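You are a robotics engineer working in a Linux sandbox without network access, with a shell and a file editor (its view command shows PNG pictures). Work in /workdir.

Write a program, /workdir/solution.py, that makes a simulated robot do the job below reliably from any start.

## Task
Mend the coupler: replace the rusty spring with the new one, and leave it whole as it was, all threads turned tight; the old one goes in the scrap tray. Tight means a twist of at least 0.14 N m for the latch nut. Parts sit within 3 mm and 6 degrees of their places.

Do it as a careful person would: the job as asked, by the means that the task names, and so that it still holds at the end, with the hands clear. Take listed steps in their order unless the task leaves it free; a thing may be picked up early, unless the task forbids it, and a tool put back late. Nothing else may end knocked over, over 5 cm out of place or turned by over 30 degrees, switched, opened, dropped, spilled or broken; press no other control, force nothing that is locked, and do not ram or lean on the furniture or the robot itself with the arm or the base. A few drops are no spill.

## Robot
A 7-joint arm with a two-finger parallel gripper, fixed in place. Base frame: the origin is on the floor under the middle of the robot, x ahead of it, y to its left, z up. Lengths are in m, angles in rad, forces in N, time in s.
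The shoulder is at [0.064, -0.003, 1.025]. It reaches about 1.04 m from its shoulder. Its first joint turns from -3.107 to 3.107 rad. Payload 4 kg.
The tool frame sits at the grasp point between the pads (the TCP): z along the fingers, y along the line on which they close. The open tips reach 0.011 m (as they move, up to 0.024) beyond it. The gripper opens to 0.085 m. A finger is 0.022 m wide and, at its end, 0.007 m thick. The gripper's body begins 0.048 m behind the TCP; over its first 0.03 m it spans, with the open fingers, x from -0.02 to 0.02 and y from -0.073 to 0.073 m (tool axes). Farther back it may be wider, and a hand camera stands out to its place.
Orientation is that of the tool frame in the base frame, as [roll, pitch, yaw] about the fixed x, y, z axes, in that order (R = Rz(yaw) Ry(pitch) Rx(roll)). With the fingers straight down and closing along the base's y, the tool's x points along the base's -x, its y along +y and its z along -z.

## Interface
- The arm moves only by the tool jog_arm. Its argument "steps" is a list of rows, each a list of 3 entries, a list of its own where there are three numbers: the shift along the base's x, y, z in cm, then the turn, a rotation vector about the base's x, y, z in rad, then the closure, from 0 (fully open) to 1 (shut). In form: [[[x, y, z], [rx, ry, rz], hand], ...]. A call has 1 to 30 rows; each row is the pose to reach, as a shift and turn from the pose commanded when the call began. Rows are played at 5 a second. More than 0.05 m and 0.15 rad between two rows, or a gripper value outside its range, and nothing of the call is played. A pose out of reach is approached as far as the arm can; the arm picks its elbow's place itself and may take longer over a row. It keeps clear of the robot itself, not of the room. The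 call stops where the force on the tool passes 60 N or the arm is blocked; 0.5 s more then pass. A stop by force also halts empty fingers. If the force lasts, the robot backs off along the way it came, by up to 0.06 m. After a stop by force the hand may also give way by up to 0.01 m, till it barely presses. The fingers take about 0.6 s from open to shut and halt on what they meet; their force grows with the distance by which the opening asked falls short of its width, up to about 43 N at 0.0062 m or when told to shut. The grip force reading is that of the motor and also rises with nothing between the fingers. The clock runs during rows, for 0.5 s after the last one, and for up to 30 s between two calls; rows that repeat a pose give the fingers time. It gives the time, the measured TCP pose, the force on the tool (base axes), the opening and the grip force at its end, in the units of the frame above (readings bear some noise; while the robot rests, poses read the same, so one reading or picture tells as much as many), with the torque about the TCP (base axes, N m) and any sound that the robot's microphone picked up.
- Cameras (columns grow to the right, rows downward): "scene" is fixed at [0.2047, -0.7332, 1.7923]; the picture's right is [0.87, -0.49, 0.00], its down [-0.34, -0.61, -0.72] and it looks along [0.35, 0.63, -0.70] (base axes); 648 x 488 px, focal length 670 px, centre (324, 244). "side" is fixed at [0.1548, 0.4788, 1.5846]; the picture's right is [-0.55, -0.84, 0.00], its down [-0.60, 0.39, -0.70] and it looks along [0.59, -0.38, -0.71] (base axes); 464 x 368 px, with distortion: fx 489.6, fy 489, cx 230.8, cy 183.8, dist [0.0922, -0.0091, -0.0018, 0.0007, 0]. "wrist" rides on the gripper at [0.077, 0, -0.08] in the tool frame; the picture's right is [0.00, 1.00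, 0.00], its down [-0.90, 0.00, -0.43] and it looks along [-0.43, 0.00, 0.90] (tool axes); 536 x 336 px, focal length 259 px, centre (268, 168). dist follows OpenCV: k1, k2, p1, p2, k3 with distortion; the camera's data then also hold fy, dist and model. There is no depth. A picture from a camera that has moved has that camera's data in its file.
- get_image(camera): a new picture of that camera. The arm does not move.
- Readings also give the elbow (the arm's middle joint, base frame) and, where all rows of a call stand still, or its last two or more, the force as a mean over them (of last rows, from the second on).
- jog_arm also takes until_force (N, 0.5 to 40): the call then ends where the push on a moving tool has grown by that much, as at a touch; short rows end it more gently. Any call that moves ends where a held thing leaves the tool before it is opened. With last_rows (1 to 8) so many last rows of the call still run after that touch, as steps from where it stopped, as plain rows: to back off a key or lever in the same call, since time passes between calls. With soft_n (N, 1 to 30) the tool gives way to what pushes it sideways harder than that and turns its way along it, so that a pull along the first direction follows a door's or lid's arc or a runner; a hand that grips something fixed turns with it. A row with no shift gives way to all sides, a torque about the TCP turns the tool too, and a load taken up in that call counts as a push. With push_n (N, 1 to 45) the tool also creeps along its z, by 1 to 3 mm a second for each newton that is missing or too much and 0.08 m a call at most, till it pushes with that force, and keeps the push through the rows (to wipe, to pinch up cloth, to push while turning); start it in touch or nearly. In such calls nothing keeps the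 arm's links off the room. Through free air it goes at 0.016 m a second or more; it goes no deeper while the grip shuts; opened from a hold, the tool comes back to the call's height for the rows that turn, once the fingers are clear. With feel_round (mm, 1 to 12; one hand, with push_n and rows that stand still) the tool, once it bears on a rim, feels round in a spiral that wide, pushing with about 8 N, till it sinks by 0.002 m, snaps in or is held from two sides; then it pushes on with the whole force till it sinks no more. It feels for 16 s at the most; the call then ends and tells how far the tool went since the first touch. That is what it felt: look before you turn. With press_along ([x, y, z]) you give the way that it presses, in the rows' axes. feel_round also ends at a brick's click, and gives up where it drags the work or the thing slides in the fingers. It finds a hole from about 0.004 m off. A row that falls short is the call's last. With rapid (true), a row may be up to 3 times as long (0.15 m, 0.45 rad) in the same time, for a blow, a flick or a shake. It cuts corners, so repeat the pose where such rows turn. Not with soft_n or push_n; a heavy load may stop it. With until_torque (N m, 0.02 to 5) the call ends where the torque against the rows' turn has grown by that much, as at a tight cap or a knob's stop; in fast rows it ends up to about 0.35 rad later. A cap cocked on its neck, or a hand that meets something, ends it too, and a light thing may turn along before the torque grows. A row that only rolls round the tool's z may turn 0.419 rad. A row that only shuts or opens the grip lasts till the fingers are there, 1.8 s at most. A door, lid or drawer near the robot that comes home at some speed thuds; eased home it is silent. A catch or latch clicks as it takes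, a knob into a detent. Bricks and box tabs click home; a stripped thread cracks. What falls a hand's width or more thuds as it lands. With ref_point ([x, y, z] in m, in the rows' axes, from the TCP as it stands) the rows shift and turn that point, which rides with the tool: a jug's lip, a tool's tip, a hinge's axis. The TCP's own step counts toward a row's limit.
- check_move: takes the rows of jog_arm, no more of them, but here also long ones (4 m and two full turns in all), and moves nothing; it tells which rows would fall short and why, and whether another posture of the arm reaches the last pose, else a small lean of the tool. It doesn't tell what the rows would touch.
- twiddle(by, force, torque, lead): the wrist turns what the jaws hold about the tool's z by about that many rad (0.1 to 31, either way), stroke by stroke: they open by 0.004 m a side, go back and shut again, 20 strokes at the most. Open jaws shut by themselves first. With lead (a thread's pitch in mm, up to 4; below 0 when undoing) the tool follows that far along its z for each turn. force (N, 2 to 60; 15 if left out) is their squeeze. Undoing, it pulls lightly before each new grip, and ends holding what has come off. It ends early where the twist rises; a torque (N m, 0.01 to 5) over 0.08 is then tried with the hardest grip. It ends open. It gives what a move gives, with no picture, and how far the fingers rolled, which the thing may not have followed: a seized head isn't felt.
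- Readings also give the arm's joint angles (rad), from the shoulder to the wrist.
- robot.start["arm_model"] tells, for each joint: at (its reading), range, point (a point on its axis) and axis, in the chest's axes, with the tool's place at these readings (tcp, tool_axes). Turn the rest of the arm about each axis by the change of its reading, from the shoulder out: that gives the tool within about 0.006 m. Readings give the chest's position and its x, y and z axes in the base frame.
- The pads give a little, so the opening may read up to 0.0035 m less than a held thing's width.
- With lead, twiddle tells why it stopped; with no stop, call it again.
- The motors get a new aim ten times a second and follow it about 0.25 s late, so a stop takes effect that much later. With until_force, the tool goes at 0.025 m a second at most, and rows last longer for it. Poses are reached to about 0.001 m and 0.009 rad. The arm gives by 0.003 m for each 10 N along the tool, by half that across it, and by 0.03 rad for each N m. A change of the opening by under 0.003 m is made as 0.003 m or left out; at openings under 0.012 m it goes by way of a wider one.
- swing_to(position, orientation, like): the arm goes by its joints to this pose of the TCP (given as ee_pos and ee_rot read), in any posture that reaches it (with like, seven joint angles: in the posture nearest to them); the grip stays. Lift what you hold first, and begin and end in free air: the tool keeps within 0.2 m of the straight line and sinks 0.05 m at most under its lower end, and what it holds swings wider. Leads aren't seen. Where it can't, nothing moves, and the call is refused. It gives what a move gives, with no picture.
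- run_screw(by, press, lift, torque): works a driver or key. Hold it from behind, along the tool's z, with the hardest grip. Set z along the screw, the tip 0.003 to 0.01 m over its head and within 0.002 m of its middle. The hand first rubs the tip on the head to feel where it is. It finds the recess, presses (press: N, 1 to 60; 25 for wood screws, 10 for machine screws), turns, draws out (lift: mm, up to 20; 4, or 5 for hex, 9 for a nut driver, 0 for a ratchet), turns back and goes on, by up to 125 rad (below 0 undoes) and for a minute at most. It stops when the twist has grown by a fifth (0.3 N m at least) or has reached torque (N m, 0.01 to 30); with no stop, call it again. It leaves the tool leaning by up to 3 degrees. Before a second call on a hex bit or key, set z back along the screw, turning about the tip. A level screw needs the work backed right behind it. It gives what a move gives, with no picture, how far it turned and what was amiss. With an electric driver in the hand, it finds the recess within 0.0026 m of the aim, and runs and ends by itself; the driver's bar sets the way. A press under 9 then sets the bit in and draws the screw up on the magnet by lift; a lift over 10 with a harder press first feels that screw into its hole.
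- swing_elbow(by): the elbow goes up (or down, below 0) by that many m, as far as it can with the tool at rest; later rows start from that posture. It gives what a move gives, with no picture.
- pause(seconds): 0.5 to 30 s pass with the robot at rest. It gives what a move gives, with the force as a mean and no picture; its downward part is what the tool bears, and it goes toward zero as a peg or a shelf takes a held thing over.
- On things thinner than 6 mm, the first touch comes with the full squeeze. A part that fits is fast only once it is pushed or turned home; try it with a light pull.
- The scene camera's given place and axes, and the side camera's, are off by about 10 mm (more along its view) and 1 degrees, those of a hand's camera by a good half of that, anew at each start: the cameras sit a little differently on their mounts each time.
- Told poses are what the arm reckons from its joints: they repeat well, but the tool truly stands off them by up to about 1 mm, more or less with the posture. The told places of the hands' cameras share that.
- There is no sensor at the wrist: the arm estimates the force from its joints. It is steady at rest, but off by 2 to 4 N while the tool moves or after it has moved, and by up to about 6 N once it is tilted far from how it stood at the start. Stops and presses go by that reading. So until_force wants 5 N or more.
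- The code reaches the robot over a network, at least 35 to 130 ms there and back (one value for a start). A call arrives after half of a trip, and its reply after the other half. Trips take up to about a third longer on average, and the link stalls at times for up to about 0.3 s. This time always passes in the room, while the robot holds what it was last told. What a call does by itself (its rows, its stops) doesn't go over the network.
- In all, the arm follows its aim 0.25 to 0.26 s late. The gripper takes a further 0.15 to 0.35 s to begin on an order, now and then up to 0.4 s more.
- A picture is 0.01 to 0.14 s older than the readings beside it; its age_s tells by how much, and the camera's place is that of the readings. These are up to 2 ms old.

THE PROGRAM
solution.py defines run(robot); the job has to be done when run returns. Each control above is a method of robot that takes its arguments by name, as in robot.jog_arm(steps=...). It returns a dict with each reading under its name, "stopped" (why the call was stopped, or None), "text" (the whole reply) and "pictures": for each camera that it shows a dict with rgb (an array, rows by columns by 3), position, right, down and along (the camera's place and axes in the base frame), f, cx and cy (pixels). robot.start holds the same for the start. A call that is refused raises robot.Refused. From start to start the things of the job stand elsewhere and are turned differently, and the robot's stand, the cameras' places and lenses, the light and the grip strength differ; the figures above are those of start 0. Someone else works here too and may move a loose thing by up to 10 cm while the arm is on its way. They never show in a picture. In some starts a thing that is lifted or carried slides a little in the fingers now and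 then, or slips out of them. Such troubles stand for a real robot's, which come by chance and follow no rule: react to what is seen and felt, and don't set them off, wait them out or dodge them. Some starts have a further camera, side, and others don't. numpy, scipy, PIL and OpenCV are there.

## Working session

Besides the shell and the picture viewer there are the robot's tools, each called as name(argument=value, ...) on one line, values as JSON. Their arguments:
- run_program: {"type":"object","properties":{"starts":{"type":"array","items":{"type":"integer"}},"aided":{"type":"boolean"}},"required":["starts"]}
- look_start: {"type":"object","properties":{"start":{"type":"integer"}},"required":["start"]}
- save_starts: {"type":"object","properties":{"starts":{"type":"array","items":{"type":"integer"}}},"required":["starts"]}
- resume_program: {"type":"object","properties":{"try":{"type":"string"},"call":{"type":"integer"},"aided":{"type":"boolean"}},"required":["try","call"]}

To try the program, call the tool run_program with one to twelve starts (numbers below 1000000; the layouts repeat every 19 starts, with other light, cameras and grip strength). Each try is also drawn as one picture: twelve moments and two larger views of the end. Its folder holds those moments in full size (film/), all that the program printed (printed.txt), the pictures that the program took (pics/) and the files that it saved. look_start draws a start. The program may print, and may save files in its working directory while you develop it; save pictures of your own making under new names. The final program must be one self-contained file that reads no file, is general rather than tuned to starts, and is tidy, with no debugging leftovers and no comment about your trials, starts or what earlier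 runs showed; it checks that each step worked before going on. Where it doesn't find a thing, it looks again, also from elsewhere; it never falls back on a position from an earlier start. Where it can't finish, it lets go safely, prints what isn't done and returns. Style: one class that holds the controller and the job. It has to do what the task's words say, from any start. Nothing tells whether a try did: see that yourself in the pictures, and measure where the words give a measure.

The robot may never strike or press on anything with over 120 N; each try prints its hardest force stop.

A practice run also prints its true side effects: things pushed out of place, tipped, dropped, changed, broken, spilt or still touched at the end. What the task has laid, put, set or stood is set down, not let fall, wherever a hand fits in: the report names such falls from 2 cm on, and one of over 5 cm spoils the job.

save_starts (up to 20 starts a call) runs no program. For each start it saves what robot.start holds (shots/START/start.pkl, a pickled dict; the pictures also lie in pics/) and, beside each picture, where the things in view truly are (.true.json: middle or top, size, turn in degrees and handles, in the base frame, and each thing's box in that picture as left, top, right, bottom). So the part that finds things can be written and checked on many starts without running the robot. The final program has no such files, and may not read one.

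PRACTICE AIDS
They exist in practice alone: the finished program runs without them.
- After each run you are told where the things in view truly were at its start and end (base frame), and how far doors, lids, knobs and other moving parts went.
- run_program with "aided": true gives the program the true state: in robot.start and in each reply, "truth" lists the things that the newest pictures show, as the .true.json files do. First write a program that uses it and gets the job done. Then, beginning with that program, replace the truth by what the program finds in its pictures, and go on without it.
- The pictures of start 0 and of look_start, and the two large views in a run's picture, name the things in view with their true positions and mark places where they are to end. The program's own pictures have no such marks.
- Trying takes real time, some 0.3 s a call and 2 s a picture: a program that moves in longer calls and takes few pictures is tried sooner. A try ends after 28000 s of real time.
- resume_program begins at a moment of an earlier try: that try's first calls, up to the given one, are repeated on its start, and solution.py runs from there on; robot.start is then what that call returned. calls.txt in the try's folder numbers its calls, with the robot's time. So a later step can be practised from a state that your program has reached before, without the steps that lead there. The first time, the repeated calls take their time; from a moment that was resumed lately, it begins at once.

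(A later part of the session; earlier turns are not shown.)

```bash
cd /workdir && cat src/b_vision.py
```

```text
# ---------------------------------------------------------------- pictures
def colour_gains(picture):
    """Factors on red, green and blue that give the bench top its usual colour."""
    r, g, b = cv2.split(picture["rgb"].astype(np.float32))
    bench = (r > 1.1 * g) & (r < 1.45 * g) & (b < 0.87 * g) & (b > 0.62 * g) & (g > 40)
    return BENCH_COLOUR / np.median(picture["rgb"][bench], axis=0) if bench.mean() > 0.04 else np.ones(3)


def make_view(picture, gains):
    """A picture with its colours balanced and its lens straightened."""
    rgb = cv2.GaussianBlur((picture["rgb"] * gains).astype(np.float32), (0, 0), 0.6)
    lens = np.array([[picture["f"], 0, picture["cx"]], [0, picture.get("fy", picture["f"]), picture["cy"]], [0, 0, 1.0]])
    if np.any(picture.get("dist", 0)):
        rgb = cv2.undistort(rgb, lens, np.asarray(picture["dist"], float))
    axes = Rotation.from_matrix(np.stack([picture[k] for k in ("right", "down", "along")], 1)).as_matrix()
    return SimpleNamespace(rgb=rgb, lens=lens, pose=frame(picture["position"], axes), hidden=np.zeros(rgb.shape[:2], np.uint8))


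def project(view, points, pose=None):
    pose = view.pose if pose is None else pose
    local = (np.asarray(points) - pose[:3, 3]) @ pose[:3, :3]
    return (local / np.maximum(local[..., 2:], 1e-3) @ view.lens.T)[..., :2]


def on_level(view, pixels, z):
    """Where the rays through these pixels meet a level plane."""
    pixels = np.asarray(pixels, float)
    rays = np.concatenate([pixels, np.ones_like(pixels[..., :1])], -1) @ np.linalg.inv(view.lens).T @ view.pose[:3, :3].T
    return view.pose[:3, 3] + rays * ((z - view.pose[2, 3]) / np.minimum(rays[..., 2:], -1e-3))


def shade(view, solids):
    """Mask of the pixels that these convex solids (arrays of corners) cover."""
    mask = np.zeros(view.hidden.shape, np.uint8)
    for corners in solids:
        cv2.fillConvexPoly(mask, cv2.convexHull(np.clip(project(view, corners), -2000, 2000).round().astype(np.int32)), 1)
    return mask


def plan_view(view, image, centre, half, pixel):
    """Resample an image onto the level square round `centre`; rows run along y, columns along x."""
    steps = np.arange(-round(half / pixel), round(half / pixel) + 1) * pixel
    xs, ys = np.meshgrid(steps, steps)
    points = centre + np.stack([xs, ys, np.zeros_like(xs)], -1)
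    pixels = project(view, points).astype(np.float32)
    return cv2.remap(image.astype(np.float32), pixels, None, cv2.INTER_LINEAR), points


def opened(mask, size):
    """A mask without its parts that are narrower than `size` pixels."""
    return cv2.morphologyEx(mask.astype(np.uint8), cv2.MORPH_OPEN, cv2.getStructuringElement(cv2.MORPH_ELLIPSE, (size, size))) > 0


def closed(image):
    return cv2.morphologyEx(image, cv2.MORPH_CLOSE, np.ones((3, 3)))


def tint(view, name):
    """How strongly each pixel shows a colour, from 0 to 1, whatever its brightness."""
    r, g, b = cv2.split(view.rgb)
    level = g + 8
    if name == "brass":
        value = ((2 * g - r - b) / level - 0.08) / 0.12 * (r > 0.92 * g)
    elif name == "dark brass":
        value = ((g - b) / level - 0.27) / 0.2 * (g > 0.58 * r) * (r > 0.92 * g)
    elif name == "blue":
        value = ((b - r) / (b + r + 16) - 0.08) / 0.1
    elif name == "red":
        value = ((r + b - 2 * g) / level - 0.25) / 0.2 * (r > 1.3 * b) * (g - b < 0.17 * (r - b))
    elif name == "rust":
        value = ((r - g) / level - 0.32) / 0.14 * (g - b > 0.17 * (r - b))
    elif name == "grey":
        value = (0.26 - np.hypot(r - g, b - g) / level) / 0.12
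    else:
        value = (0.2 - np.hypot(r - 1.25 * g, b - 0.745 * g) / level) / 0.1 * (g > 45) * (g < 175)
    return np.clip(value, 0, 1) * (view.hidden == 0)


def contrast(view, part):
    """An image, linear in colour, that is higher on the part than round it."""
    r, g, b = cv2.split(view.rgb)
    if part == "clamp":
        return np.maximum(2 * g - r - b, 0)
    if part == "nut":
        return np.maximum(b - r, 0)
    if part == "new spring":
        return closed(-np.abs(b - r))
    if part == "old spring":
        return closed(40 * tint(view, "rust"))
    return -np.abs(b - r)


# ---------------------------------------------------------------- outlines
def round_wall(radius, low, high, count=36):
    """Samples of a wall as rows of x, y, outward x, outward y, lower z, upper z."""
    out = circle(1.0, 0.0, count)[:, :2]
    return np.hstack([out * radius, out, np.tile([low, high], (count, 1))])


def clamp_wall():
    rows = [[17.6, y, 1, 0, 0, 12] for y in np.linspace(-16, 16, 13)]
    for side in (-1, 1):
        rows += [[x, side * 18.8, 0, side, 0, 12] for x in np.linspace(-33, 15, 15)]
    rows += [[-54 + 24.7 * math.cos(a), 24.7 * math.sin(a), -math.cos(a), -math.sin(a), 0, 12] for a in np.linspace(-0.6, 0.6, 11)]
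    return np.array(rows) * [MM, MM, 1, 1, MM, MM]


# Of the nut, its blue collar is tracked.
WALL = {"clamp": clamp_wall(), "washer": round_wall(14.5 * MM, 0, 3 * MM), "nut": round_wall(7.95 * MM, 10.8 * MM, 14 * MM),
        "new spring": round_wall(8.85 * MM, 0.7 * MM, 33.3 * MM), "old spring": round_wall(8.85 * MM, 0.7 * MM, 33.3 * MM)}
# What shows of the assembled latch, by height over the clamp's underside, and what hides parts of it.
STACK = [("clamp", 0.0), ("washer", 12 * MM), ("nut", 15 * MM)]
STACK_SOLIDS = [cylinder(12 * MM, 15 * MM, 27 * MM), cylinder(9.5 * MM, 27 * MM, 30 * MM), cylinder(6 * MM, 20 * MM, 34 * MM)]


def outline(view, part, pose):
    """Points on the part's silhouette in its own frame, and the outline's direction at each."""
    eye = carry(np.linalg.inv(pose), view.pose[:3, 3])
    wall = WALL[part]
    facing = np.sum((eye[:2] - wall[:, :2]) * wall[:, 2:4], 1) > 0
    points = np.column_stack([wall[:, :2], np.where(facing, wall[:, 4], wall[:, 5])])
    along = np.column_stack([-wall[:, 3], wall[:, 2], np.zeros(len(wall))])
    for k in np.flatnonzero(facing != np.roll(facing, 1)) if "spring" in part else ():
        points = np.vstack([points, [[*wall[k, :2], z] for z in np.linspace(*wall[k, 4:], 10)]])
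        along = np.vstack([along, np.tile(-UP if facing[k] else UP, (10, 1))])
    if part != "clamp":
        return points, along
    # The clamp's sides mirror what is round them, so only the tail's lower edge can be trusted, over the bright channel.
    usable = ~facing | ((wall[:, 2] > 0.99) & (pose[2, 3] > BENCH_Z + STUD_TOP / 2))
    return points[usable], along[usable]


def find_edges(view, image, pose, points, along, reach, blind):
    """For outline points, the nearest place across the outline where the image falls off."""
    pixels = project(view, carry(pose, points))
    tangent = project(view, carry(pose, points + 0.1 * MM * along)) - pixels
    normal = np.column_stack([-tangent[:, 1], tangent[:, 0]]) / np.linalg.norm(tangent, axis=1)[:, None]
    offsets = np.arange(-reach - 1.5, reach + 1.51, 0.5)
    probes = (pixels[:, None] + normal[:, None] * offsets[:, None]).transpose(2, 0, 1)[::-1]
    profile = map_coordinates(image, probes, order=1, mode="nearest")
    fall = profile[:, :-4] - profile[:, 4:]
    offsets = offsets[2:-2]
    best = 1 + np.argmax((fall * np.exp(-0.5 * (offsets / (reach + 1)) ** 2))[:, 1:-1], 1)
    before, peak, after = (fall[np.arange(len(best)), best + k] for k in (-1, 0, 1))
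    offset = offsets[best] + 0.5 * np.clip((after - before) / (2 * np.maximum(2 * peak - before - after, 1e-3)), -1, 1)
    seen = map_coordinates(blind, probes[:, :, len(offsets) // 2 + 2], order=0, cval=1) == 0
    good = seen & (peak > 7)
    return SimpleNamespace(points=points[good], pixels=(pixels + normal * offset[:, None])[good], normals=normal[good], visible=int(seen.sum()))


def edge_errors(view, edges, pose, camera=None):
    return np.sum((project(view, carry(pose, edges.points), camera) - edges.pixels) * edges.normals, 1)


def fit_outline(view, parts, pose, spread, solids=(), reaches=(6, 3, 2)):
    """Fit a rigid stack, given as (part, height over the stack's frame) pairs, to the edges in a view.

    `spread` is how far each of the pose's six numbers may be off. `solids` are corner arrays in the
    stack's frame that hide all parts but the nut. Returns the pose, the share of the outline that was
    found, and the edges.
    """
    images = {part: contrast(view, part) for part, _ in parts}
    spread = np.asarray(spread, float)
    step = np.zeros(6)
    for reach in reaches:
        now = nudge(pose, step * spread)
        covered = view.hidden | shade(view, [carry(now, corners) for corners in solids])
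        found = []
        for part, lift in parts:
            points, along = outline(view, part, now @ frame(UP * lift))
            found.append(find_edges(view, images[part], now, points + UP * lift, along, reach, view.hidden if part == "nut" else covered))
        edges = SimpleNamespace(**{key: np.vstack([getattr(one, key) for one in found]) for key in ("points", "pixels", "normals")})
        step = least_squares(lambda x: np.append(edge_errors(view, edges, nudge(pose, x * spread)), 0.7 * x), step,
                             loss="soft_l1", f_scale=0.5, max_nfev=12).x
    pose = nudge(pose, step * spread)
    close = np.abs(edge_errors(view, edges, pose)) < max(1.0, 0.8 * MM * pixels_per_metre(view, pose[:3, 3]))
    return pose, close.sum() / max(sum(one.visible for one in found), 12), edges


# ---------------------------------------------------------------- finding things
def blobs(mask, points, smallest, largest):
    """Middles and masks of the patches of a plan view whose area lies in a range."""
    cell = (points[0, 1, 0] - points[0, 0, 0]) ** 2
    count, labels, stats, _ = cv2.connectedComponentsWithStats(mask.astype(np.uint8))
    return [(points[labels == k].mean(0), labels == k) for k in range(1, count) if smallest < stats[k, cv2.CC_STAT_AREA] * cell < largest]


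def coupler_candidates(view, bench_z):
    """Brass patches of the clamp's size that lie amid steel, with bench top farther round; best first."""
    centre = np.array([0.2, 0.0, bench_z + STUD_TOP + PARTS["washer"].seat])
    brass, points = plan_view(view, tint(view, "brass"), centre, 0.9, 3 * MM)
    grey, bench = (plan_view(view, tint(view, name), centre, 0.9, 3 * MM)[0] for name in ("grey", "bench"))
    ranked = []
    for place, patch in blobs(closed(brass) > 0.5, points, 400e-6, 4500e-6):
        away = np.linalg.norm(points - place, axis=2)
        area = brass[patch].sum() * (3 * MM) ** 2
        ranked.append((min(area / 1200e-6, 1) * grey[(away > 0.03) & (away < 0.05)].mean() * bench[(away > 0.09) & (away < 0.14)].mean(), place))
    return [place for score, place in sorted(ranked, key=lambda item: -item[0]) if score > 0.02]


def match_clamp(view, centre, half):
    """The upright clamp's likeliest pose in a square, and a score up to 1."""
    pixel = 1.5 * MM
    brass, points = plan_view(view, tint(view, "brass"), centre + UP * PARTS["clamp"].height, half, pixel)
    xs, ys = np.meshgrid(*[np.arange(-34, 35) * pixel / MM] * 2)
    best = (-1.0, None)
    for yaw in np.arange(48) * math.pi / 24:
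        x, y = xs * math.cos(yaw) + ys * math.sin(yaw), ys * math.cos(yaw) - xs * math.sin(yaw)
        body = (x < 18) & (x > -37) & (abs(y) < 19) & (np.hypot(x + 54, y) > 24.7)
        face = body & (np.hypot(x, y) > 15)
        rim = (~body & (x < 28) & (x > -45) & (abs(y) < 27)) | (np.hypot(x, y) < 13)
        score = cv2.filter2D(brass, -1, (face / face.sum() - rim / rim.sum()).astype(np.float32), borderType=cv2.BORDER_CONSTANT)
        peak = np.unravel_index(np.argmax(score), score.shape)
        if score[peak] > best[0]:
            best = (float(score[peak]), upright(at(points[peak], centre[2]), yaw))
    return best[1], best[0]


def find_stack(view, guess, half):
    """The assembled latch's pose and edges in a square round a guess of the clamp's place, or None."""
    matches = [match_clamp(view, guess + UP * lift * MM, half) for lift in (0, -8, 8, -16, 16)]
    fits = [fit_outline(view, STACK, pose, [5 * MM, 5 * MM, 5 * MM, 0.02, 0.02, 0.15], STACK_SOLIDS) for pose, score in matches if score > 0.45]
    pose, share, edges = max(fits, key=lambda fit: fit[1], default=(None, 0.0, None))
    return SimpleNamespace(pose=pose, edges=edges) if share > 0.6 else None


def nose_first(views, pose):
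    """The clamp's pose, or that turned end for end: whichever puts its hole and its hollow nose where less brass shows."""
    hollows = box_corners((-35, -33, -2, 2), (-3, 3), (6,)) * MM
    return min((pose, pose @ upright(2 * at(CLAMP_MIDDLE, 0), math.pi)), key=lambda one: sum(
        map_coordinates(tint(view, "brass"), project(view, carry(one, hollows)).T[::-1], order=1).sum() for view in views))


def fit_flat(view, part, guess):
    """The exact pose of a part that stands near a guess and on its level, or None where too little of its outline shows."""
    pose, share, _ = fit_outline(view, [(part, 0)], guess, [3 * MM, 3 * MM, 0.01 * MM, 0.001, 0.001, 0.1 if part == "clamp" else 0.001])
    return upright(pose[:3, 3], yaw_of(pose)) if share > (0.7 if part == "clamp" else 0.5) else None


def brass_patches(view, z):
    """Middles (on this level) and convex outlines (in pixels) of the brass patches that are as big and as stout as the clamp."""
    mask = (tint(view, "dark brass") > 0.5) | ((tint(view, "brass") > 0.5) & (view.rgb[..., 1] > 100))
    labels = cv2.connectedComponents(closed(mask.astype(np.uint8)))[1] * opened(mask, 5)
    found = []
    for patch in (labels == k for k in np.unique(labels)[1:]):
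        hull = cv2.convexHull(cv2.findNonZero(patch.astype(np.uint8))).reshape(-1, 2)
        centre, sides, _ = cv2.minAreaRect(on_level(view, hull, z)[:, :2].astype(np.float32))
        if min(sides) > 12 * MM and 30 * MM < max(sides) < 110 * MM and patch.sum() > 0.4 * cv2.contourArea(hull):
            found.append((at(centre, z), hull))
    return found


def fit_box(views, place):
    """The clamp's pose, however it lies, from its silhouettes near a place in several views; None where they do not suit it."""
    eyes, rays, normal, moment = [], [], 0.0, 0.0
    for view in views:
        centre, hull = min(brass_patches(view, place[2]), key=lambda patch: apart(patch[0], place), default=(None, None))
        if centre is None or apart(centre, place) > 60 * MM:
            continue
        lengths = np.append(0, np.cumsum(np.linalg.norm(np.roll(hull, -1, 0) - hull, axis=1)))
        pixels = np.column_stack([np.interp(np.arange(40) * lengths[-1] / 40, lengths, np.append(line, line[0])) for line in hull.T])
        blind = cv2.dilate(view.hidden, np.ones((7, 7)), borderValue=1)
        rays.append(on_level(view, pixels[map_coordinates(blind, pixels.T[::-1], order=0) == 0], 0.0) - view.pose[:3, 3])
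        eyes.append(np.tile(view.pose[:3, 3], (len(rays[-1]), 1)))
        sight = centre - view.pose[:3, 3]
        across = np.eye(3) - np.outer(sight, sight) / (sight @ sight)
        normal, moment = normal + across, moment + across @ centre
    if len(rays) < 2:
        return None
    eyes, rays = np.vstack(eyes), np.vstack(rays)

    def clearance(x):
        """How far each ray passes the box, in mm. A ray that cuts it counts less, since the box may be hidden there."""
        axes = turn(x[3:] / 30)
        normals = np.cross((rays @ axes)[:, None], np.eye(3))
        offsets = np.abs(np.sum(normals * ((eyes - x[:3] * MM) @ axes)[:, None], 2)) - np.abs(normals) @ CLAMP_HALF
        gaps = np.max(offsets / np.maximum(np.linalg.norm(normals, axis=2), 1e-6), 1) / MM
        return np.maximum(gaps, 0.5 * gaps)

    turns = [(yaw, pitch, roll) for yaw in (0, 45, 90, 135) for pitch, roll in ((0, 0), (50, 0), (-50, 0), (0, 50), (0, -50), (0, 90), (85, 0))]
    starts = [np.append(np.linalg.solve(normal, moment) / MM, 30 * vector) for vector in Rotation.from_euler("ZYX", turns, degrees=True).as_rotvec()]
    best = min((least_squares(clearance, start, loss="soft_l1", f_scale=0.7, max_nfev=30) for start in starts), key=lambda fit: fit.cost)
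    axes = turn(best.x[3:] / 30)
    pose = frame(best.x[:3] * MM, axes if axes[2, 2] > 0 else axes * [1, -1, -1]) @ frame(-CLAMP_MIDDLE)
    return nose_first(views, pose) if np.percentile(np.abs(best.fun), 70) < 1.2 else None


def find_tray(view, bench_z):
    """Middle, yaw and half sides of the red tray's rim, or None where it isn't seen whole and amid bench top."""
    for contour in cv2.findContours((tint(view, "red") > 0.5).astype(np.uint8), cv2.RETR_EXTERNAL, cv2.CHAIN_APPROX_SIMPLE)[0]:
        rim = on_level(view, contour[:, 0], bench_z + TRAY_RIM)[:, :2].astype(np.float32)
        centre, sides, angle = cv2.minAreaRect(rim)
        if 0.115 < min(sides) < 0.145 and 0.145 < max(sides) < 0.18 and cv2.contourArea(rim) > 0.75 * np.prod(sides):
            around = project(view, at(centre, bench_z) + circle(0.11, 0))
            if map_coordinates(tint(view, "bench"), around.T[::-1], order=0, cval=0.5).mean() > 0.45:
                return SimpleNamespace(pose=upright(at(centre, bench_z + TRAY_FLOOR), math.radians(angle)), half=np.array(sides) / 2)
    return None


def pixels_per_metre(view, point):
    return view.lens[0, 0] / max((point - view.pose[:3, 3]) @ view.pose[:3, 2], 0.05)


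def edge_field(rgb):
    """The edges of a picture as cosine and sine of twice their angle, and as a strength that levels off at 1."""
    gx, gy = (cv2.Sobel(rgb, cv2.CV_32F, *order) / 8 for order in ((1, 0), (0, 1)))
    xx, yy, xy = (gx * gx).mean(2), (gy * gy).mean(2), (gx * gy).mean(2)
    return np.dstack([xx - yy, 2 * xy, xx + yy]) / (xx + yy + (1.5 + 0.025 * rgb.mean(2)) ** 2)[..., None]


def cues(view, part, steel, scale):
    """The layers in which a part is matched, and a map of where to try that; `steel` masks the coupler."""
    edges = edge_field(view.rgb) * (view.hidden == 0)[..., None]
    mean = cv2.GaussianBlur(edges, (0, 0), 6 * MM * scale)
    knotty = mean[..., 2] - np.hypot(mean[..., 0], mean[..., 1])
    if part in ("nut", "washer"):
        coloured = tint(view, "blue" if part == "nut" else "brass")
        return np.dstack([edges[..., :2], coloured, tint(view, "grey") * (steel == 0)]), knotty
    if part == "new spring":
        green = view.rgb[..., 1]
        rough = cv2.morphologyEx(green, cv2.MORPH_GRADIENT, np.ones((3, 3))) / (cv2.blur(green, (5, 5)) + 20)
        coloured = cv2.dilate(np.maximum(tint(view, "rust"), tint(view, "brass")), np.ones((3, 3)))
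        rough = np.clip((rough - 0.1) / 0.15, 0, 1) * (view.hidden == 0)
        layer = np.where(steel > 0, rough * (1 - coloured), np.sqrt(rough * closed(tint(view, "grey"))))
    else:
        layer = tint(view, "rust")
    size = 2 * round(1.6 * MM * scale) + 1
    layer = cv2.morphologyEx(layer.astype(np.float32), cv2.MORPH_CLOSE, np.ones((size, size)))
    return layer[..., None], np.minimum(cv2.GaussianBlur(layer, (0, 0), 6 * MM * scale), knotty)


def template(view, part, pose, corner, size):
    """Weights on the layers of `cues` for a part at this pose, in a square of the picture, and the score without any cue."""
    canvas = np.zeros((size, size, 3), np.uint8)

    def fill(points, colour):
        pixels = cv2.convexHull((16 * (project(view, carry(pose, points)) - corner)).round().astype(np.int32))
        cv2.fillConvexPoly(canvas, pixels, colour, cv2.LINE_AA, 4)

    fill(solid(part), (255, 255, 255))
    inside = canvas[..., 0] > 200
    away = distance_transform_edt(~inside) / pixels_per_metre(view, pose[:3, 3])
    ring = (away > MM) & (away < 7 * MM)
    ring = ring / max(ring.sum(), 1)
    if "spring" in part:
        return (inside / max(inside.sum(), 1) - ring)[..., None], 0.0
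    eye = carry(np.linalg.inv(pose), view.pose[:3, 3])
    height = PARTS[part].height
    if part == "nut":
        canvas[:] = 0
        hexagon, collar = solid(part)[:12], cylinder(8 * MM, 10.8 * MM, height)
        fill(collar, (0, 0, 255))
        fill(hexagon, (255, 255, 255))
        for k in range(6):
            if eye @ heading((k + 0.5) * math.pi / 3) > 9.5 * MM:
                fill(hexagon[[k, (k + 1) % 6, k + 6, (k + 1) % 6 + 6]], (60 + 50 * (k % 3),) * 3)
        if eye[2] > 10.8 * MM:
            fill(collar, (0, 0, 255))
    if not 0 < eye[2] < height:
        fill(circle(5.7 * MM, height * (eye[2] > 0)), (0, 0, 0))
    picture = cv2.GaussianBlur(canvas.astype(np.float32), (0, 0), 0.6)
    edges = edge_field(picture / 8)
    blue = (picture[..., 2] - picture[..., 0]) / 255
    area = max(inside.sum(), 1)
    collar = blue / max(blue.sum(), 0.1 * area)
    weights = np.dstack([1.4 * edges[..., :2] / max(edges[..., 2].sum(), 1), 0.55 * collar - 0.8 * (inside - blue) / area, -0.6 * ring])
    return weights, -0.1 * (part == "nut") - 0.1 * collar.sum()


def coiled(view, pose):
    """How well the edges on a spring at this pose run round its axis, from -1 to 1."""
    rings = np.vstack([circle(8 * MM, z) for z in np.linspace(3 * MM, 31 * MM, 15)])
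    eye = carry(np.linalg.inv(pose), view.pose[:3, 3])[:2]
    rings = rings[rings[:, :2] @ eye > 4 * MM * np.linalg.norm(eye)]
    pixels = project(view, carry(pose, rings))
    angle = 2 * np.arctan2(*(project(view, carry(pose, rings @ turn(UP * 0.01))) - pixels).T[::-1])
    cosine, sine = (map_coordinates(layer, pixels.T[::-1], order=1) for layer in cv2.split(edge_field(view.rgb))[:2])
    return -float(np.mean(cosine * np.cos(angle) + sine * np.sin(angle)))


def match(view, layers, part, poses, reach):
    """Of these poses, each slid on its level by up to `reach`, the one that suits the layers best, and a score up to about 1."""
    centre = middle(part, poses[0])
    scale = pixels_per_metre(view, centre)
    half, margin = math.ceil(0.032 * scale), math.ceil(reach * scale)
    corner = project(view, centre).round() - half
    size = 2 * (half + margin) + 1
    window = cv2.warpAffine(layers.astype(np.float32), np.hstack([np.eye(2), margin - corner[:, None]]), (size, size))
    best = (-math.inf, None)
    for pose in poses:
        weights, base = template(view, part, pose, corner, 2 * half + 1)
        _, score, _, shift = cv2.minMaxLoc(cv2.matchTemplate(window, weights.astype(np.float32), cv2.TM_CCORR))
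        place = middle(part, pose)
        found = shifted(pose, on_level(view, project(view, place) + shift - margin, place[2]) - place)
        best = max(best, (score + base, found), key=lambda item: item[0])
    return best[1], best[0] + (0.5 * coiled(view, best[1]) if part == "new spring" else 0.0)


def find_on_stud(view, part, seat):
    """The pose of a part that a view shows on the stud, at or near its seat, or None."""
    if "spring" in part:
        layers, _ = cues(view, part, np.ones_like(view.hidden), pixels_per_metre(view, seat[:3, 3]))
        return seat if match(view, layers, part, [seat], 2 * MM)[1] > PARTS[part].score - 0.1 else None
    guesses = [shifted(seat, UP * lift * MM) for lift in ((0, 5, 10) if part == "nut" else (0,))]
    if part == "clamp":
        guesses = [seat, match_clamp(view, seat[:3, 3], 0.06)[0]]
    spread = [2 * MM, 2 * MM, 3 * MM if part == "nut" else 0.5 * MM, 0.02, 0.02, 0.1]
    if part == "nut":
        spread[:2] = 0.3 * MM, 0.3 * MM
    pose, share, _ = max((fit_outline(view, [(part, 0)], guess, spread) for guess in guesses), key=lambda fit: fit[1])
    return upright(at(seat[:3, 3], pose[2, 3]), yaw_of(pose)) if share > 0.5 and apart(pose[:3, 3], seat[:3, 3]) < 5 * MM else None


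def track_coupler(before, stud, now, guess):
    """The stud's pose in a second view, which is matched to a first one along the coupler's walls and cup; None where they differ."""
    points = box_corners(np.arange(-110, 140, 1.5), np.arange(-48, 49, 1.5), (-28,)) * MM
    points = points[(np.abs(points[:, 1]) > 31 * MM) | (points[:, 0] < -75 * MM)]

    def sample(view, image, pose):
        return map_coordinates(image, project(view, carry(pose, points)).T[::-1], order=1, cval=1)

    def moved(x):
        return guess @ upright(at(x * MM, 0), x[2] * 0.01)

    warmths = [np.tanh(2 * (view.rgb[..., 0] - view.rgb[..., 2]) / (view.rgb[..., 1] + 20)) for view in (before, now)]
    x = np.zeros(3)
    for blur in (8, 3, 1):
        first, second = (cv2.GaussianBlur(warmth, (0, 0), blur) for warmth in warmths)
        seen = sample(before, before.hidden, stud) + sample(now, now.hidden, moved(x)) == 0
        wanted = sample(before, first, stud)
        fit = least_squares(lambda x: (sample(now, second, moved(x)) - wanted)[seen], x, loss="soft_l1", f_scale=0.05, max_nfev=25)
        x = fit.x
    return moved(x) if np.abs(fit.fun).mean() < 0.07 else None


def peaks(image, spacing, least):
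    """Pixels at which an image is highest within `spacing` pixels, highest first."""
    size = 2 * int(spacing) + 1
    rows, columns = np.nonzero((image >= cv2.dilate(image, np.ones((size, size)))) & (image > least))
    return np.column_stack([columns, rows])[np.argsort(-image[rows, columns])]


# ---------------------------------------------------------------- hand camera calibration
def pad_outline(opening):
    """The inner and rear edges of the two grey fingertips, in the tool frame, and their directions."""
    rear = tip_reach(opening) - 38.8 * MM
    points, along = [], []
    for side in (-1, 1):
        points += [[11 * MM, side * (opening / 2 + 2 * MM), rear + z * MM] for z in np.linspace(4, 34, 12)]
        points += [[11 * MM, side * (opening / 2 + y * MM), rear] for y in np.linspace(3.2, 6.2, 5)]
        along += [[0, 0, -side]] * 12 + [[0, 1, 0]] * 5
    return np.array(points), np.array(along, float)


def find_pads(views):
    """Edges of the open fingertips in each view, after a search over the camera's shift on its mount."""
    points, along = pad_outline(views[0].opening)
    inward = np.where(along[:, 1:2] > 0, [0, 0, 1], np.sign(points[:, 1:2]) * [0, 1, 0]) * 1.4 * MM
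    shifts = np.stack(np.meshgrid(*[np.arange(-24, 25) * MM] * 2, np.arange(-34, 35, 2) * MM), -1).reshape(-1, 1, 3)
    score = np.inf
    for view in views:
        grey, dark = (map_coordinates(view.rgb[..., 1], project(view, carry(view.tool, points + way * inward - shifts), view.told).T[::-1],
                                      order=0, cval=255).T for way in (1, -1))
        score = np.minimum(score, np.clip((grey - dark) / (grey + dark + 10), -0.1, 0.25) * (dark < 80) * (grey < 255))
    shift = shifts[np.argmax(score.mean(1)), 0]
    found = []
    for view in views:
        moved = SimpleNamespace(lens=view.lens, pose=frame(view.told[:3, 3] + view.tool[:3, :3] @ shift, view.told[:3, :3]))
        found.append(find_edges(moved, 2 * view.rgb[..., 1], view.tool, points, along, 4, 0 * view.hidden))
    return found


def calibrate(views, stack_edges, stack, height_spread):
    """The camera's error on its mount, the stack's pose and the misfit in pixels, from views in like postures."""
    pads = find_pads(views)
    scale = np.array([MM] * 3 + [0.01] * 3)

    def misfit(x):
        pose = upright(stack[:3, 3] + x[6:9] * MM, yaw_of(stack) + x[9] * 0.01)
        rows = []
        for view, on_stack, on_pads in zip(views, stack_edges, pads):
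            camera = nudge(view.told, x[:6] * scale)
            rows += [edge_errors(view, on_stack, pose, camera), edge_errors(view, on_pads, view.tool, camera)]
        return np.concatenate(rows + [x[:3] / 12, x[3:6] / 1.2, x[8:9] * MM / height_spread])

    fit = least_squares(misfit, np.zeros(10), loss="soft_l1", f_scale=0.5)
    pose = upright(stack[:3, 3] + fit.x[6:9] * MM, yaw_of(stack) + fit.x[9] * 0.01)
    enough = min(len(edges.points) for edges in pads) >= 12
    return fit.x[:6] * scale, pose, float(np.percentile(np.abs(fit.fun), 75)) if enough else math.inf
```

```bash
cd /workdir && ls runs | tail -20; cat dev/g.sh; cat dev/h.sh; cat dev/plan.py; cat dev/e9.py; cat dev/cyc.py; cat dev/wrap.py
```

```text
030_start35
030_start36
030_start37
030_start39
031_start120
031_start122
031_start123
031_start124
032_start20
032_start25
032_start28
032_start31
033_start19
033_start27
033_start29
033_start32
034_start26
034_start27
034_start30
034_start32
#!/bin/bash
# g.sh run firstline lastline
sed -n "$2,$3p" /workdir/runs/$1/log.txt | grep -v "rise<\|grip<\|look_at\|seek<\|pic \|seek_clamp<\|overview<\|<put_aside" | sed -E 's/ q [-0-9. ]{15,20}/ /; s/ +/ /g; s/stopped in row/st/; s/the force on the tool changed by/F/; s/array//' | sed -E 's/(sight [a-z ]+[0-9.]+ \[[^]]*\] up-?[0-9]).*true/\1 true/' | awk '/sight/{if(s++>1) next} !/sight/{s=0} {print}' | cut -c1-${W:-135}
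#!/bin/bash
# h.sh run firstline lastline (with grips)
sed -n "$2,$3p" /workdir/runs/$1/log.txt | grep -v "rise<\|look_at\|seek<\|pic \|seek_clamp<\|overview<\|<put_aside" | sed -E 's/ q [-0-9. ]{15,20}/ /; s/ +/ /g; s/stopped in row/st/; s/the force on the tool changed by/F/; s/array//; s/ F \[[^]]*\]//' | sed -E 's/(sight [a-z ]+[0-9.]+ \[[^]]*\] up-?[0-9]).*true/\1 true/' | awk '/sight/{if(s++>1) next} !/sight/{s=0} {print}' | cut -c1-${W:-135}
UNTIL = 950; SEED = 5
CHANCE = {'remove_nut': 0.0, 'off_clamp': 1.0, 'fit_clamp': 0.6}
# The clamp dropped again and again along its natural ways.
class Cl(Cyc):
    def keep(self, part, hold):
        Dev.keep(self, part, hold); self.armed = None
        if self.budget and part == 'clamp' and 'washer' not in self.doubtful and (self.on_stud('washer') or 'washer' not in self.places or self.gone):
            off = apart(self.tool[:3, 3], self.stud[:3, 3]) < 0.015
            self.armed = (off, self.rng.uniform(-10, 110) * MM if off else self.rng.uniform(25, 140) * MM)
    def fit_clamp(self): self.assemble(('clamp',) if self.gone else ('clamp', 'washer'))
    def off_clamp(self): self.remove_clamp(); self.gather()
    gone = False
    def run(self):
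        self.persist(self.find_coupler); self.persist(self.remove_nut)
        for step in itertools.cycle((self.off_clamp, self.fit_clamp)):
            if self.reading['time_s'] > UNTIL: break
            log('T', self.reading['time_s'])
            try: self.persist(step); print('ok')
            except self.troubles as e:
                log(traceback.format_exc()[-300:]); print('FAILED', e); log('FAILED', e); self.let_go()
                if 'washer' not in str(e) or self.gone: break
                self.gone = True; self.doubtful.pop('washer', None); self.places['washer'] = upright([0, 0, self.bench_z])
def run(robot):
    with contextlib.redirect_stdout(io.StringIO()) as out:
        try: Cl(robot).run()
        except SystemError: print('time')
        except Exception: log(traceback.format_exc()); print('CRASH', traceback.format_exc()[-300:])
    log(out.getvalue()); print(out.getvalue().replace('Trying again, since the ', '').replace(' slipped out of the fingers.', ' slip').replace('\n', '; '))
# Random drops on the move, over repeated cycles of the job, for practising the recoveries.
class Cyc(Dev):
    rng = None; armed = None; budget = 0
    def persist(self, step, *a, **k):
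        if self.rng is None and self.stud is not None: self.rng = np.random.default_rng(int(abs(self.stud[0, 3] * 1e6)) + SEED)
        self.budget = 1 if self.rng is not None and self.rng.random() < CHANCE.get(step.__name__, 0.5) else 0
        self.victim = self.rng.choice(['new spring', 'new spring', 'clamp']) if step.__name__ == 'assemble' else None
        return super().persist(step, *a, **k)
    def keep(self, part, hold):
        super().keep(part, hold); self.armed = None
        if self.budget and self.victim in (None, part):
            off = apart(self.tool[:3, 3], self.stud[:3, 3]) < 0.015
            self.armed = (off, self.rng.uniform(-20, 60) * MM if off else self.rng.uniform(30, 150) * MM)
    def jog(self, poses, **options):
        if self.held and self.armed and not options and len(poses) > 1:
            off, d = self.armed
            hits = [k for k, p in enumerate(poses) if (apart(p[:3, 3], self.stud[:3, 3]) > d) == off and p[2, 3] > self.travel_z() - 0.01]
            if hits:
                k = hits[0]; self.armed = None; self.budget = 0
                log('!! INJECT', self.held, carry(np.linalg.inv(self.stud), poses[k][:3, 3]) * 1000)
                loose = 1 - (self.reading['gripper_width'] + 0.0015 + 0.001 * ('spring' in self.held)) / FULL_OPENING
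                poses = (poses + [poses[-1]] * 3)[:k + 3]
                rows = [[(100 * (p[:3, 3] - self.aim[:3, 3])).tolist(), turn_between(self.aim, p).tolist(), 1.0 if i < k - 1 else loose] for i, p in enumerate(poses)]
                stop = self.note(self.robot.jog_arm(steps=rows)); self.aim = self.tool if stop else poses[-1]
                self.opening = 0.0; super().jog([self.aim])
                if self.held: raise InterruptedError('injection without a drop')
        return super().jog(poses, **options)
    def fasten_nut(self): self.assemble(('new spring', 'clamp', 'washer', 'nut'))
    def spring_off(self):
        self.trace()
        if self.on_stud('new spring'): self.take_from_stud('new spring'); self.put_aside()
    def run(self):
        try:
            for step in (self.find_coupler, self.remove_nut, self.remove_clamp, self.scrap_old_spring, self.assemble, self.fasten_nut): self.persist(step)
            for step in itertools.cycle((self.remove_nut, self.remove_clamp, self.spring_off, self.assemble, self.fasten_nut)):
                if self.reading['time_s'] > UNTIL: break
                self.persist(step)
            print('cycles done')
        except self.troubles as e: log(traceback.format_exc()[-600:]); print('FAILED', e)
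    def note(self, reading):
        if reading['time_s'] > UNTIL + 120: raise SystemError('time')
        return super().note(reading)
def run(robot):
    with contextlib.redirect_stdout(io.StringIO()) as out:
        try: Cyc(robot).run()
        except SystemError: print('time')
        except Exception: log(traceback.format_exc()); print('CRASH', traceback.format_exc()[-300:])
    log(out.getvalue()); print(out.getvalue().replace('Trying again, since the ', '').replace(' slipped out of the fingers.', ' slip').replace('\n', '; '))


import pickle, json, inspect as _inspect, traceback, io, sys
np.set_printoptions(precision=1, suppress=True, linewidth=220)
LOG = open('log.txt', 'w')
def log(*a): print(*a, file=LOG, flush=True)
NAMES = {'nut': 'latch nut', 'clamp': 'ball clamp', 'washer': 'latch washer', 'old spring': 'rusty spring', 'new spring': 'new spring'}
def callers():
    skip = {'note', 'jog', 'move', 'look', 'picture', 'callers', 'run', 'persist', '<module>', 'travel', 'look_at', 'survey', '<genexpr>', '<listcomp>'}
    return [f.function for f in _inspect.stack(0) if f.filename == __file__ and f.function not in skip] if '__file__' in globals() else [f.function for f in _inspect.stack(0)[:9] if f.function not in skip]
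class Dev(CouplerRepair):
    n = 0; T = None; held = None
    def truth(self, rep):
        if self.T is None: self.T = {}
        for t in rep.get('truth') or []:
            o = self.T.get(t['name']); self.T[t['name']] = t
            c = t.get('centre', t.get('top'))
            if o and c is not None and 'plug' not in t['name'] and t['name'] != NAMES.get(self.held) and np.linalg.norm(np.subtract(c, o.get('centre', o.get('top')))) > 0.004:
                log('      moved', t['name'], o.get('centre', o.get('top')), '->', c, t.get('yaw'), t.get('tilt'))
    def note(self, reading):
        stop = super().note(reading); self.truth(reading)
        snd = [l for l in reading['text'].split('\n') if 'sound' in l.lower() or 'hear' in l.lower()]
        a, l = azimuth_and_lean(self.tool)
        log('%6.1f' % reading['time_s'], '<'.join(callers()[:2]), self.tool[:3, 3] * 1000, 'az %.0f lean %.0f' % (math.degrees(a), math.degrees(np.linalg.norm(l))), 'F', reading['force'], 'w %.1f/%.1fN' % (reading['gripper_width'] * 1000, reading['finger_force']), 'q %.1f %.1f %.1f %.1f' % tuple(reading['joint angles'][k] for k in (2, 4, 5, 6)), reading.get('fingers rolled', ''), stop[:50], *snd, *self.in_tool(reading))
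        return stop
    def in_tool(self, rep):
        t = self.held and {x['name']: x for x in rep.get('truth') or []}.get(NAMES[self.held])
        return ['IN', carry(np.linalg.inv(self.tool), t['centre']) * 1000, t['tilt']] if t else []
    def picture(self, camera):
        rep = self.robot.get_image(camera=camera); self.truth(rep); self.rep = rep
        return rep['pictures'][camera]
    def look(self):
        v = super().look(); p = dict(self.rep['pictures']['wrist'])
        p.update(told=v.told, ee_pos=v.tool[:3, 3], ee_rot=Rotation.from_matrix(v.tool[:3, :3]).as_euler('xyz'), w=v.opening, truth=self.rep.get('truth'), gains=self.gains, mount=self.mount, held=self.held, hold=self.hold, stud=self.stud, bench_z=self.bench_z)
        name = '%03d_%s' % (self.n, (callers() or ['x'])[0]); self.n += 1
        pickle.dump(p, open(name + '.pkl', 'wb'))
        t = self.held and {x['name']: x for x in self.rep.get('truth') or []}.get(NAMES[self.held])
        if t: log('      pic', name, self.held, 'true in tool', carry(np.linalg.inv(v.tool), t['centre']) * 1000, 'yaw %.0f tilt' % math.degrees(wrap(math.radians(t['yaw']) - azimuth_and_lean(v.tool)[0])), t['tilt'], 'hold', carry(self.hold, UP * PARTS[self.held].height / 2) * 1000)
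        else: log('      pic', name)
        return v
    def persist(self, step, *a, **k):
        log('==', step.__name__)
        r = super().persist(step, *a, **k)
        if step.__name__ == 'find_coupler':
            log('   stud', self.stud[:3, 3] * 1000, math.degrees(yaw_of(self.stud)), 'mount', self.mount * 1000, 'true', self.T.get('latch nut'))
            pickle.dump(dict(chart=self.chart, stud=self.stud, tray=self.tray, places=self.places, bench_z=self.bench_z, mount=self.mount, gains=self.gains, camera_in_tool=self.camera_in_tool), open('state.pk', 'wb'))
        return r
    def sight(self, view, part):
        r = super().sight(view, part); t = self.T.get(NAMES[part])
        log('      sight', part, *['%.2f %s up%.0f' % (s, carry(np.linalg.inv(self.stud), middle(part, p)) * 1000, p[2, 2]) for s, p in r[:3]], 'true', t and (carry(np.linalg.inv(self.stud), t['centre']) * 1000, t['tilt']))
        return r
    def settle(self, part, pose):
        log('      settle', part, carry(np.linalg.inv(self.stud), pose[:3, 3]) * 1000, 'yaw %.1f' % math.degrees(wrap(yaw_of(pose) - yaw_of(self.stud)))); super().settle(part, pose)
    def seek_clamp(self):
        r = super().seek_clamp(); t = self.T.get('ball clamp')
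        if r is not None and t: log('      clamp err', (carry(r, CLAMP_MIDDLE) - t['centre']) * 1000, 'tilt %.0f/%d yaw %.0f/%.0f' % (math.degrees(math.acos(min(r[2, 2], 1))), t['tilt'], math.degrees(yaw_of(r)), t['yaw']))
        return r
    def look_closely(self, part, pose):
        r = super().look_closely(part, pose); t = self.T.get(NAMES[part])
        log('      close', part, r is not None and (carry(r, [-.0095 * (part == 'clamp'), 0, PARTS[part].height / 2]) - (t['centre'] if t else 0)) * 1000); return r
    def plan_grip(self, part, pose):
        g = super().plan_grip(part, pose)
        log('      plan', g is not None and 'az %.0f tilt %.2f side %.0f room %.1f' % (math.degrees(wrap(azimuth_and_lean(g)[0] - yaw_of(self.stud))), tilt_of(g), (middle(part, pose) - g[:3, 3]) @ g[:3, 0] * 1000, self.gap(g, opening_for(part, pose, g)) * 1000)); return g
    def put_on_stud(self):
        part = self.held; super().put_on_stud()
        if part == 'new spring':
            v = self.look(); s = self.seated(part); log('      springscore', match(v, cues(v, part, np.ones_like(v.hidden), pixels_per_metre(v, s[:3, 3]))[0], part, [s], 2 * MM)[1])
    def let_go(self):
        log('!!', sys.exc_info()[1]); super().let_go()


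def run(robot):
    try: Dev(robot).run()
    except Exception: log(traceback.format_exc()); raise


def resumed(robot, src):
    j = Dev(robot); st = pickle.load(open('/workdir/runs/%s/state.pk' % src, 'rb')); j.__dict__.update(st)
    if 'camera_in_tool' not in st:
        import glob
        V = []
        for f in sorted(glob.glob('/workdir/runs/%s/*_measure_stud.pkl' % src))[-2:]:
            p = pickle.load(open(f, 'rb')); v = make_view(p, p['gains']); v.tool = frame(p['ee_pos'], Rotation.from_euler('xyz', p['ee_rot']).as_matrix())
        j.camera_in_tool = np.linalg.inv(v.tool) @ v.pose
    j.opening = 0.0 if robot.start['finger_force'] > 5 else robot.start['gripper_width']
    return j
def guarded(f):
    def run(robot):
        try: f(robot)
        except Exception: log(traceback.format_exc()); print(traceback.format_exc()[-300:])
    return run
def study(j, name, tag=''):
    """Pictures of a part from several sides, placed by the truth."""
    j.grip(FULL_OPENING); j.rise(); j.overview(j.stud[:3, 3], 0.05); log('   truth', j.T[name])
    c = np.array(j.T[name]['centre'])
    for k, z in ((0, .05), (1, .04), (-1, .04)):
        j.travel(within_reach(tool_pose(at(c, j.stud[2, 3] + z), yaw_of(j.stud) + k * math.pi / 2)), settle=True); j.look()
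    log('   truth', j.T[name], carry(np.linalg.inv(j.stud), j.T[name]['centre']) * 1000)
```

```bash
cd /workdir && wc -l runs/034_start26/log.txt && grep -n "INJECT\|FAILED\|!!" runs/034_start26/log.txt; cat runs/034_start26/printed.txt | cut -c1-600
```

```text
738 runs/034_start26/log.txt
56:!! INJECT clamp [-51.2  91.3  40.4]
60:!! the clamp slipped out of the fingers
132:!! the fingers met something on the way to the washer
193:!! the fingers met something on the way to the washer
421:FAILED the washer was not found
422:!! the washer was not found
438:!! INJECT clamp [29.2 53.4 40.5]
441:!! the clamp slipped out of the fingers
527:!! INJECT clamp [-44.8  79.7  40.4]
530:!! the clamp slipped out of the fingers
601:!! INJECT clamp [-6.5 11.5 40.6]
604:!! the clamp slipped out of the fingers
730:FAILED the washer was not found
clamp slip; fingers met something on the way to the washer.; fingers met something on the way to the washer.; FAILED the washer was not found; clamp slip; ok; clamp slip; ok; ok; clamp slip; time; 
```

```bash
cd /workdir && W=150 dev/g.sh 034_start26 56 260
```

```text
!! INJECT clamp [-51.2 91.3 40.4]
 moved latch washer [0.496, -0.495, 0.887] -> [0.39, -0.498, 0.741] 25.0 0
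!! the clamp slipped out of the fingers
 clamp err [ 0.4 -1.1 0.2] tilt 0/0 yaw -13/-13
 settle clamp [ -47.7 81. -117. ] yaw -56.1
 sight washer 0.64 [ -81.5 68.5 -115.5] up1 true (([ -80.1, 70.6, -116.2]), 0)
 sight washer 0.42 [ -80.9 68.4 -115.5] up1 true (([ -80.1, 70.6, -116.2]), 0)
 settle washer [ -80.6 69.7 -117. ] yaw 47.1
 sight washer 0.75 [ -81.1 69.8 -115.5] up1 true (([ -80.1, 70.6, -116.2]), 0)
 settle washer [ -81.1 69.8 -117. ] yaw 47.1
 plan az 90 tilt 0.00 side 0 room 3.3
 338.6 take<gather [ 384.5 -504.1 897.1] az -132 lean 0 F [0.3, 0.9, -0.1] w 45.1/0.0N 
 342.6 take<gather [ 389.7 -499.4 781. ] az 133 lean 0 F [-1.5, 0.7, -0.8] w 45.1/0.1N 
 close washer [ 0.6 -1.8 0.7]
 plan az -90 tilt 0.00 side 7 room 9.1
 348.2 pick<take [ 386.3 -496. 898. ] az -86 lean 0 F [-1.8, 0.5, -0.6] w 35.2/0.0N 
 350.8 pick<take [ 385.7 -494.4 781.1] az -47 lean 0 F [-0.8, -0.1, 1.0] w 35.2/0.0N 
 352.2 pick<take [ 385.5 -494.6 775.7] az -47 lean 0 F [-1.2, 0.6, 2.0] w 35.2/0.4N st 4: F
 353.6 pick<take [ 385.8 -494.6 775.6] az -47 lean 0 F [-1.6, 0.5, 1.9] w 35.2/0.1N st 4: F
!! the fingers met something on the way to the washer
 sight washer 0.75 [ -80.7 69.7 -115.5] up1 true (([ -80.1, 70.6, -116.2]), 0)
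 settle washer [ -80.7 69.7 -117. ] yaw 47.1
 sight washer 0.73 [ -81.4 69.6 -115.5] up1 true (([ -80.1, 70.6, -116.2]), 0)
 settle washer [ -81.4 69.6 -117. ] yaw 47.1
 plan False
 379.7 drag<take [ 384.9 -504. 897. ] az -132 lean 0 F [-1.4, 0.3, -0.2] w 0.0/19.2N 
 383.8 drag<take [ 389.5 -499.9 775.7] az 133 lean 0 F [-0.6, -0.5, -1.2] w 0.0/19.2N 
 385.9 feel_down<drag [ 389.7 -499.7 768. ] az 133 lean 0 F [-0.3, 0.3, -1.2] w 0.0/16.8N st 8: F
 moved ball clamp [0.397, -0.465, 0.746] -> [0.398, -0.461, 0.746] -19.0 0
 moved latch washer [0.39, -0.498, 0.741] -> [0.379, -0.49, 0.742] 23.0 0
 387.3 drag<take [ 377.7 -488.8 767.9] az 133 lean 1 F [1.3, -2.6, 7.6] w 0.0/16.8N 
 sight washer 0.79 [ -82.5 84. -115.5] up1 true (([ -82.8, 85.3, -116.2]), 0)
 settle washer [ -82.5 84. -117. ] yaw 47.1
 plan az -75 tilt 0.00 side 0 room 9.4
 402.8 take<gather [ 379.3 -489.7 780.8] az -32 lean 0 F [-0.5, 1.3, -1.5] w 44.8/0.0N 
 close washer False
 sight washer 0.76 [ -83.3 84.2 -115.5] up1 true (([ -82.8, 85.3, -116.2]), 0)
 settle washer [ -83.3 84.2 -117. ] yaw 47.1
 plan az -75 tilt 0.00 side 0 room 9.7
 410.7 take<gather [ 378.2 -490.2 780.7] az -32 lean 0 F [-0.6, 1.2, -0.7] w 44.8/0.0N 
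 close washer False
 sight washer 0.78 [ -82.8 84.5 -115.5] up1 true (([ -82.8, 85.3, -116.2]), 0)
 settle washer [ -82.8 84.5 -117. ] yaw 47.1
 plan az -75 tilt 0.00 side 0 room 9.7
 418.6 take<gather [ 377.9 -489.2 781.2] az -32 lean 0 F [-1.9, 0.6, -0.2] w 44.8/0.0N 
 close washer False
 sight washer 0.80 [ -82.6 83.9 -115.5] up1 true (([ -82.8, 85.3, -116.2]), 0)
 settle washer [ -82.6 83.9 -117. ] yaw 47.1
 plan az 75 tilt 0.00 side 0 room 9.4
 426.5 take<gather [ 379.3 -489.6 781.1] az 118 lean 0 F [-1.2, 0.7, 0.4] w 44.8/0.0N 
 close washer [ 0.4 -1.1 0.7]
 plan az 75 tilt 0.00 side 0 room 9.7
 428.5 pick<take [ 378.6 -489.8 781.3] az 118 lean 0 F [-1.3, 0.8, 0.6] w 34.8/0.0N 
 430.0 pick<take [ 378.2 -490.2 775.6] az 118 lean 0 F [-1.6, 0.7, 0.3] w 34.8/0.1N st 4: F
 431.3 pick<take [ 378.3 -490.3 775.6] az 118 lean 0 F [-1.5, 1.2, 0.6] w 34.8/0.1N st 4: F
!! the fingers met something on the way to the washer
 sight washer 0.28 [-154.9 -77.7 -111.5] up1 true (([ -82.8, 85.3, -116.2]), 0)
 sight washer 0.37 [-242.6 -45.4 -111.5] up1 true (([ -82.8, 85.3, -116.2]), 0)
```

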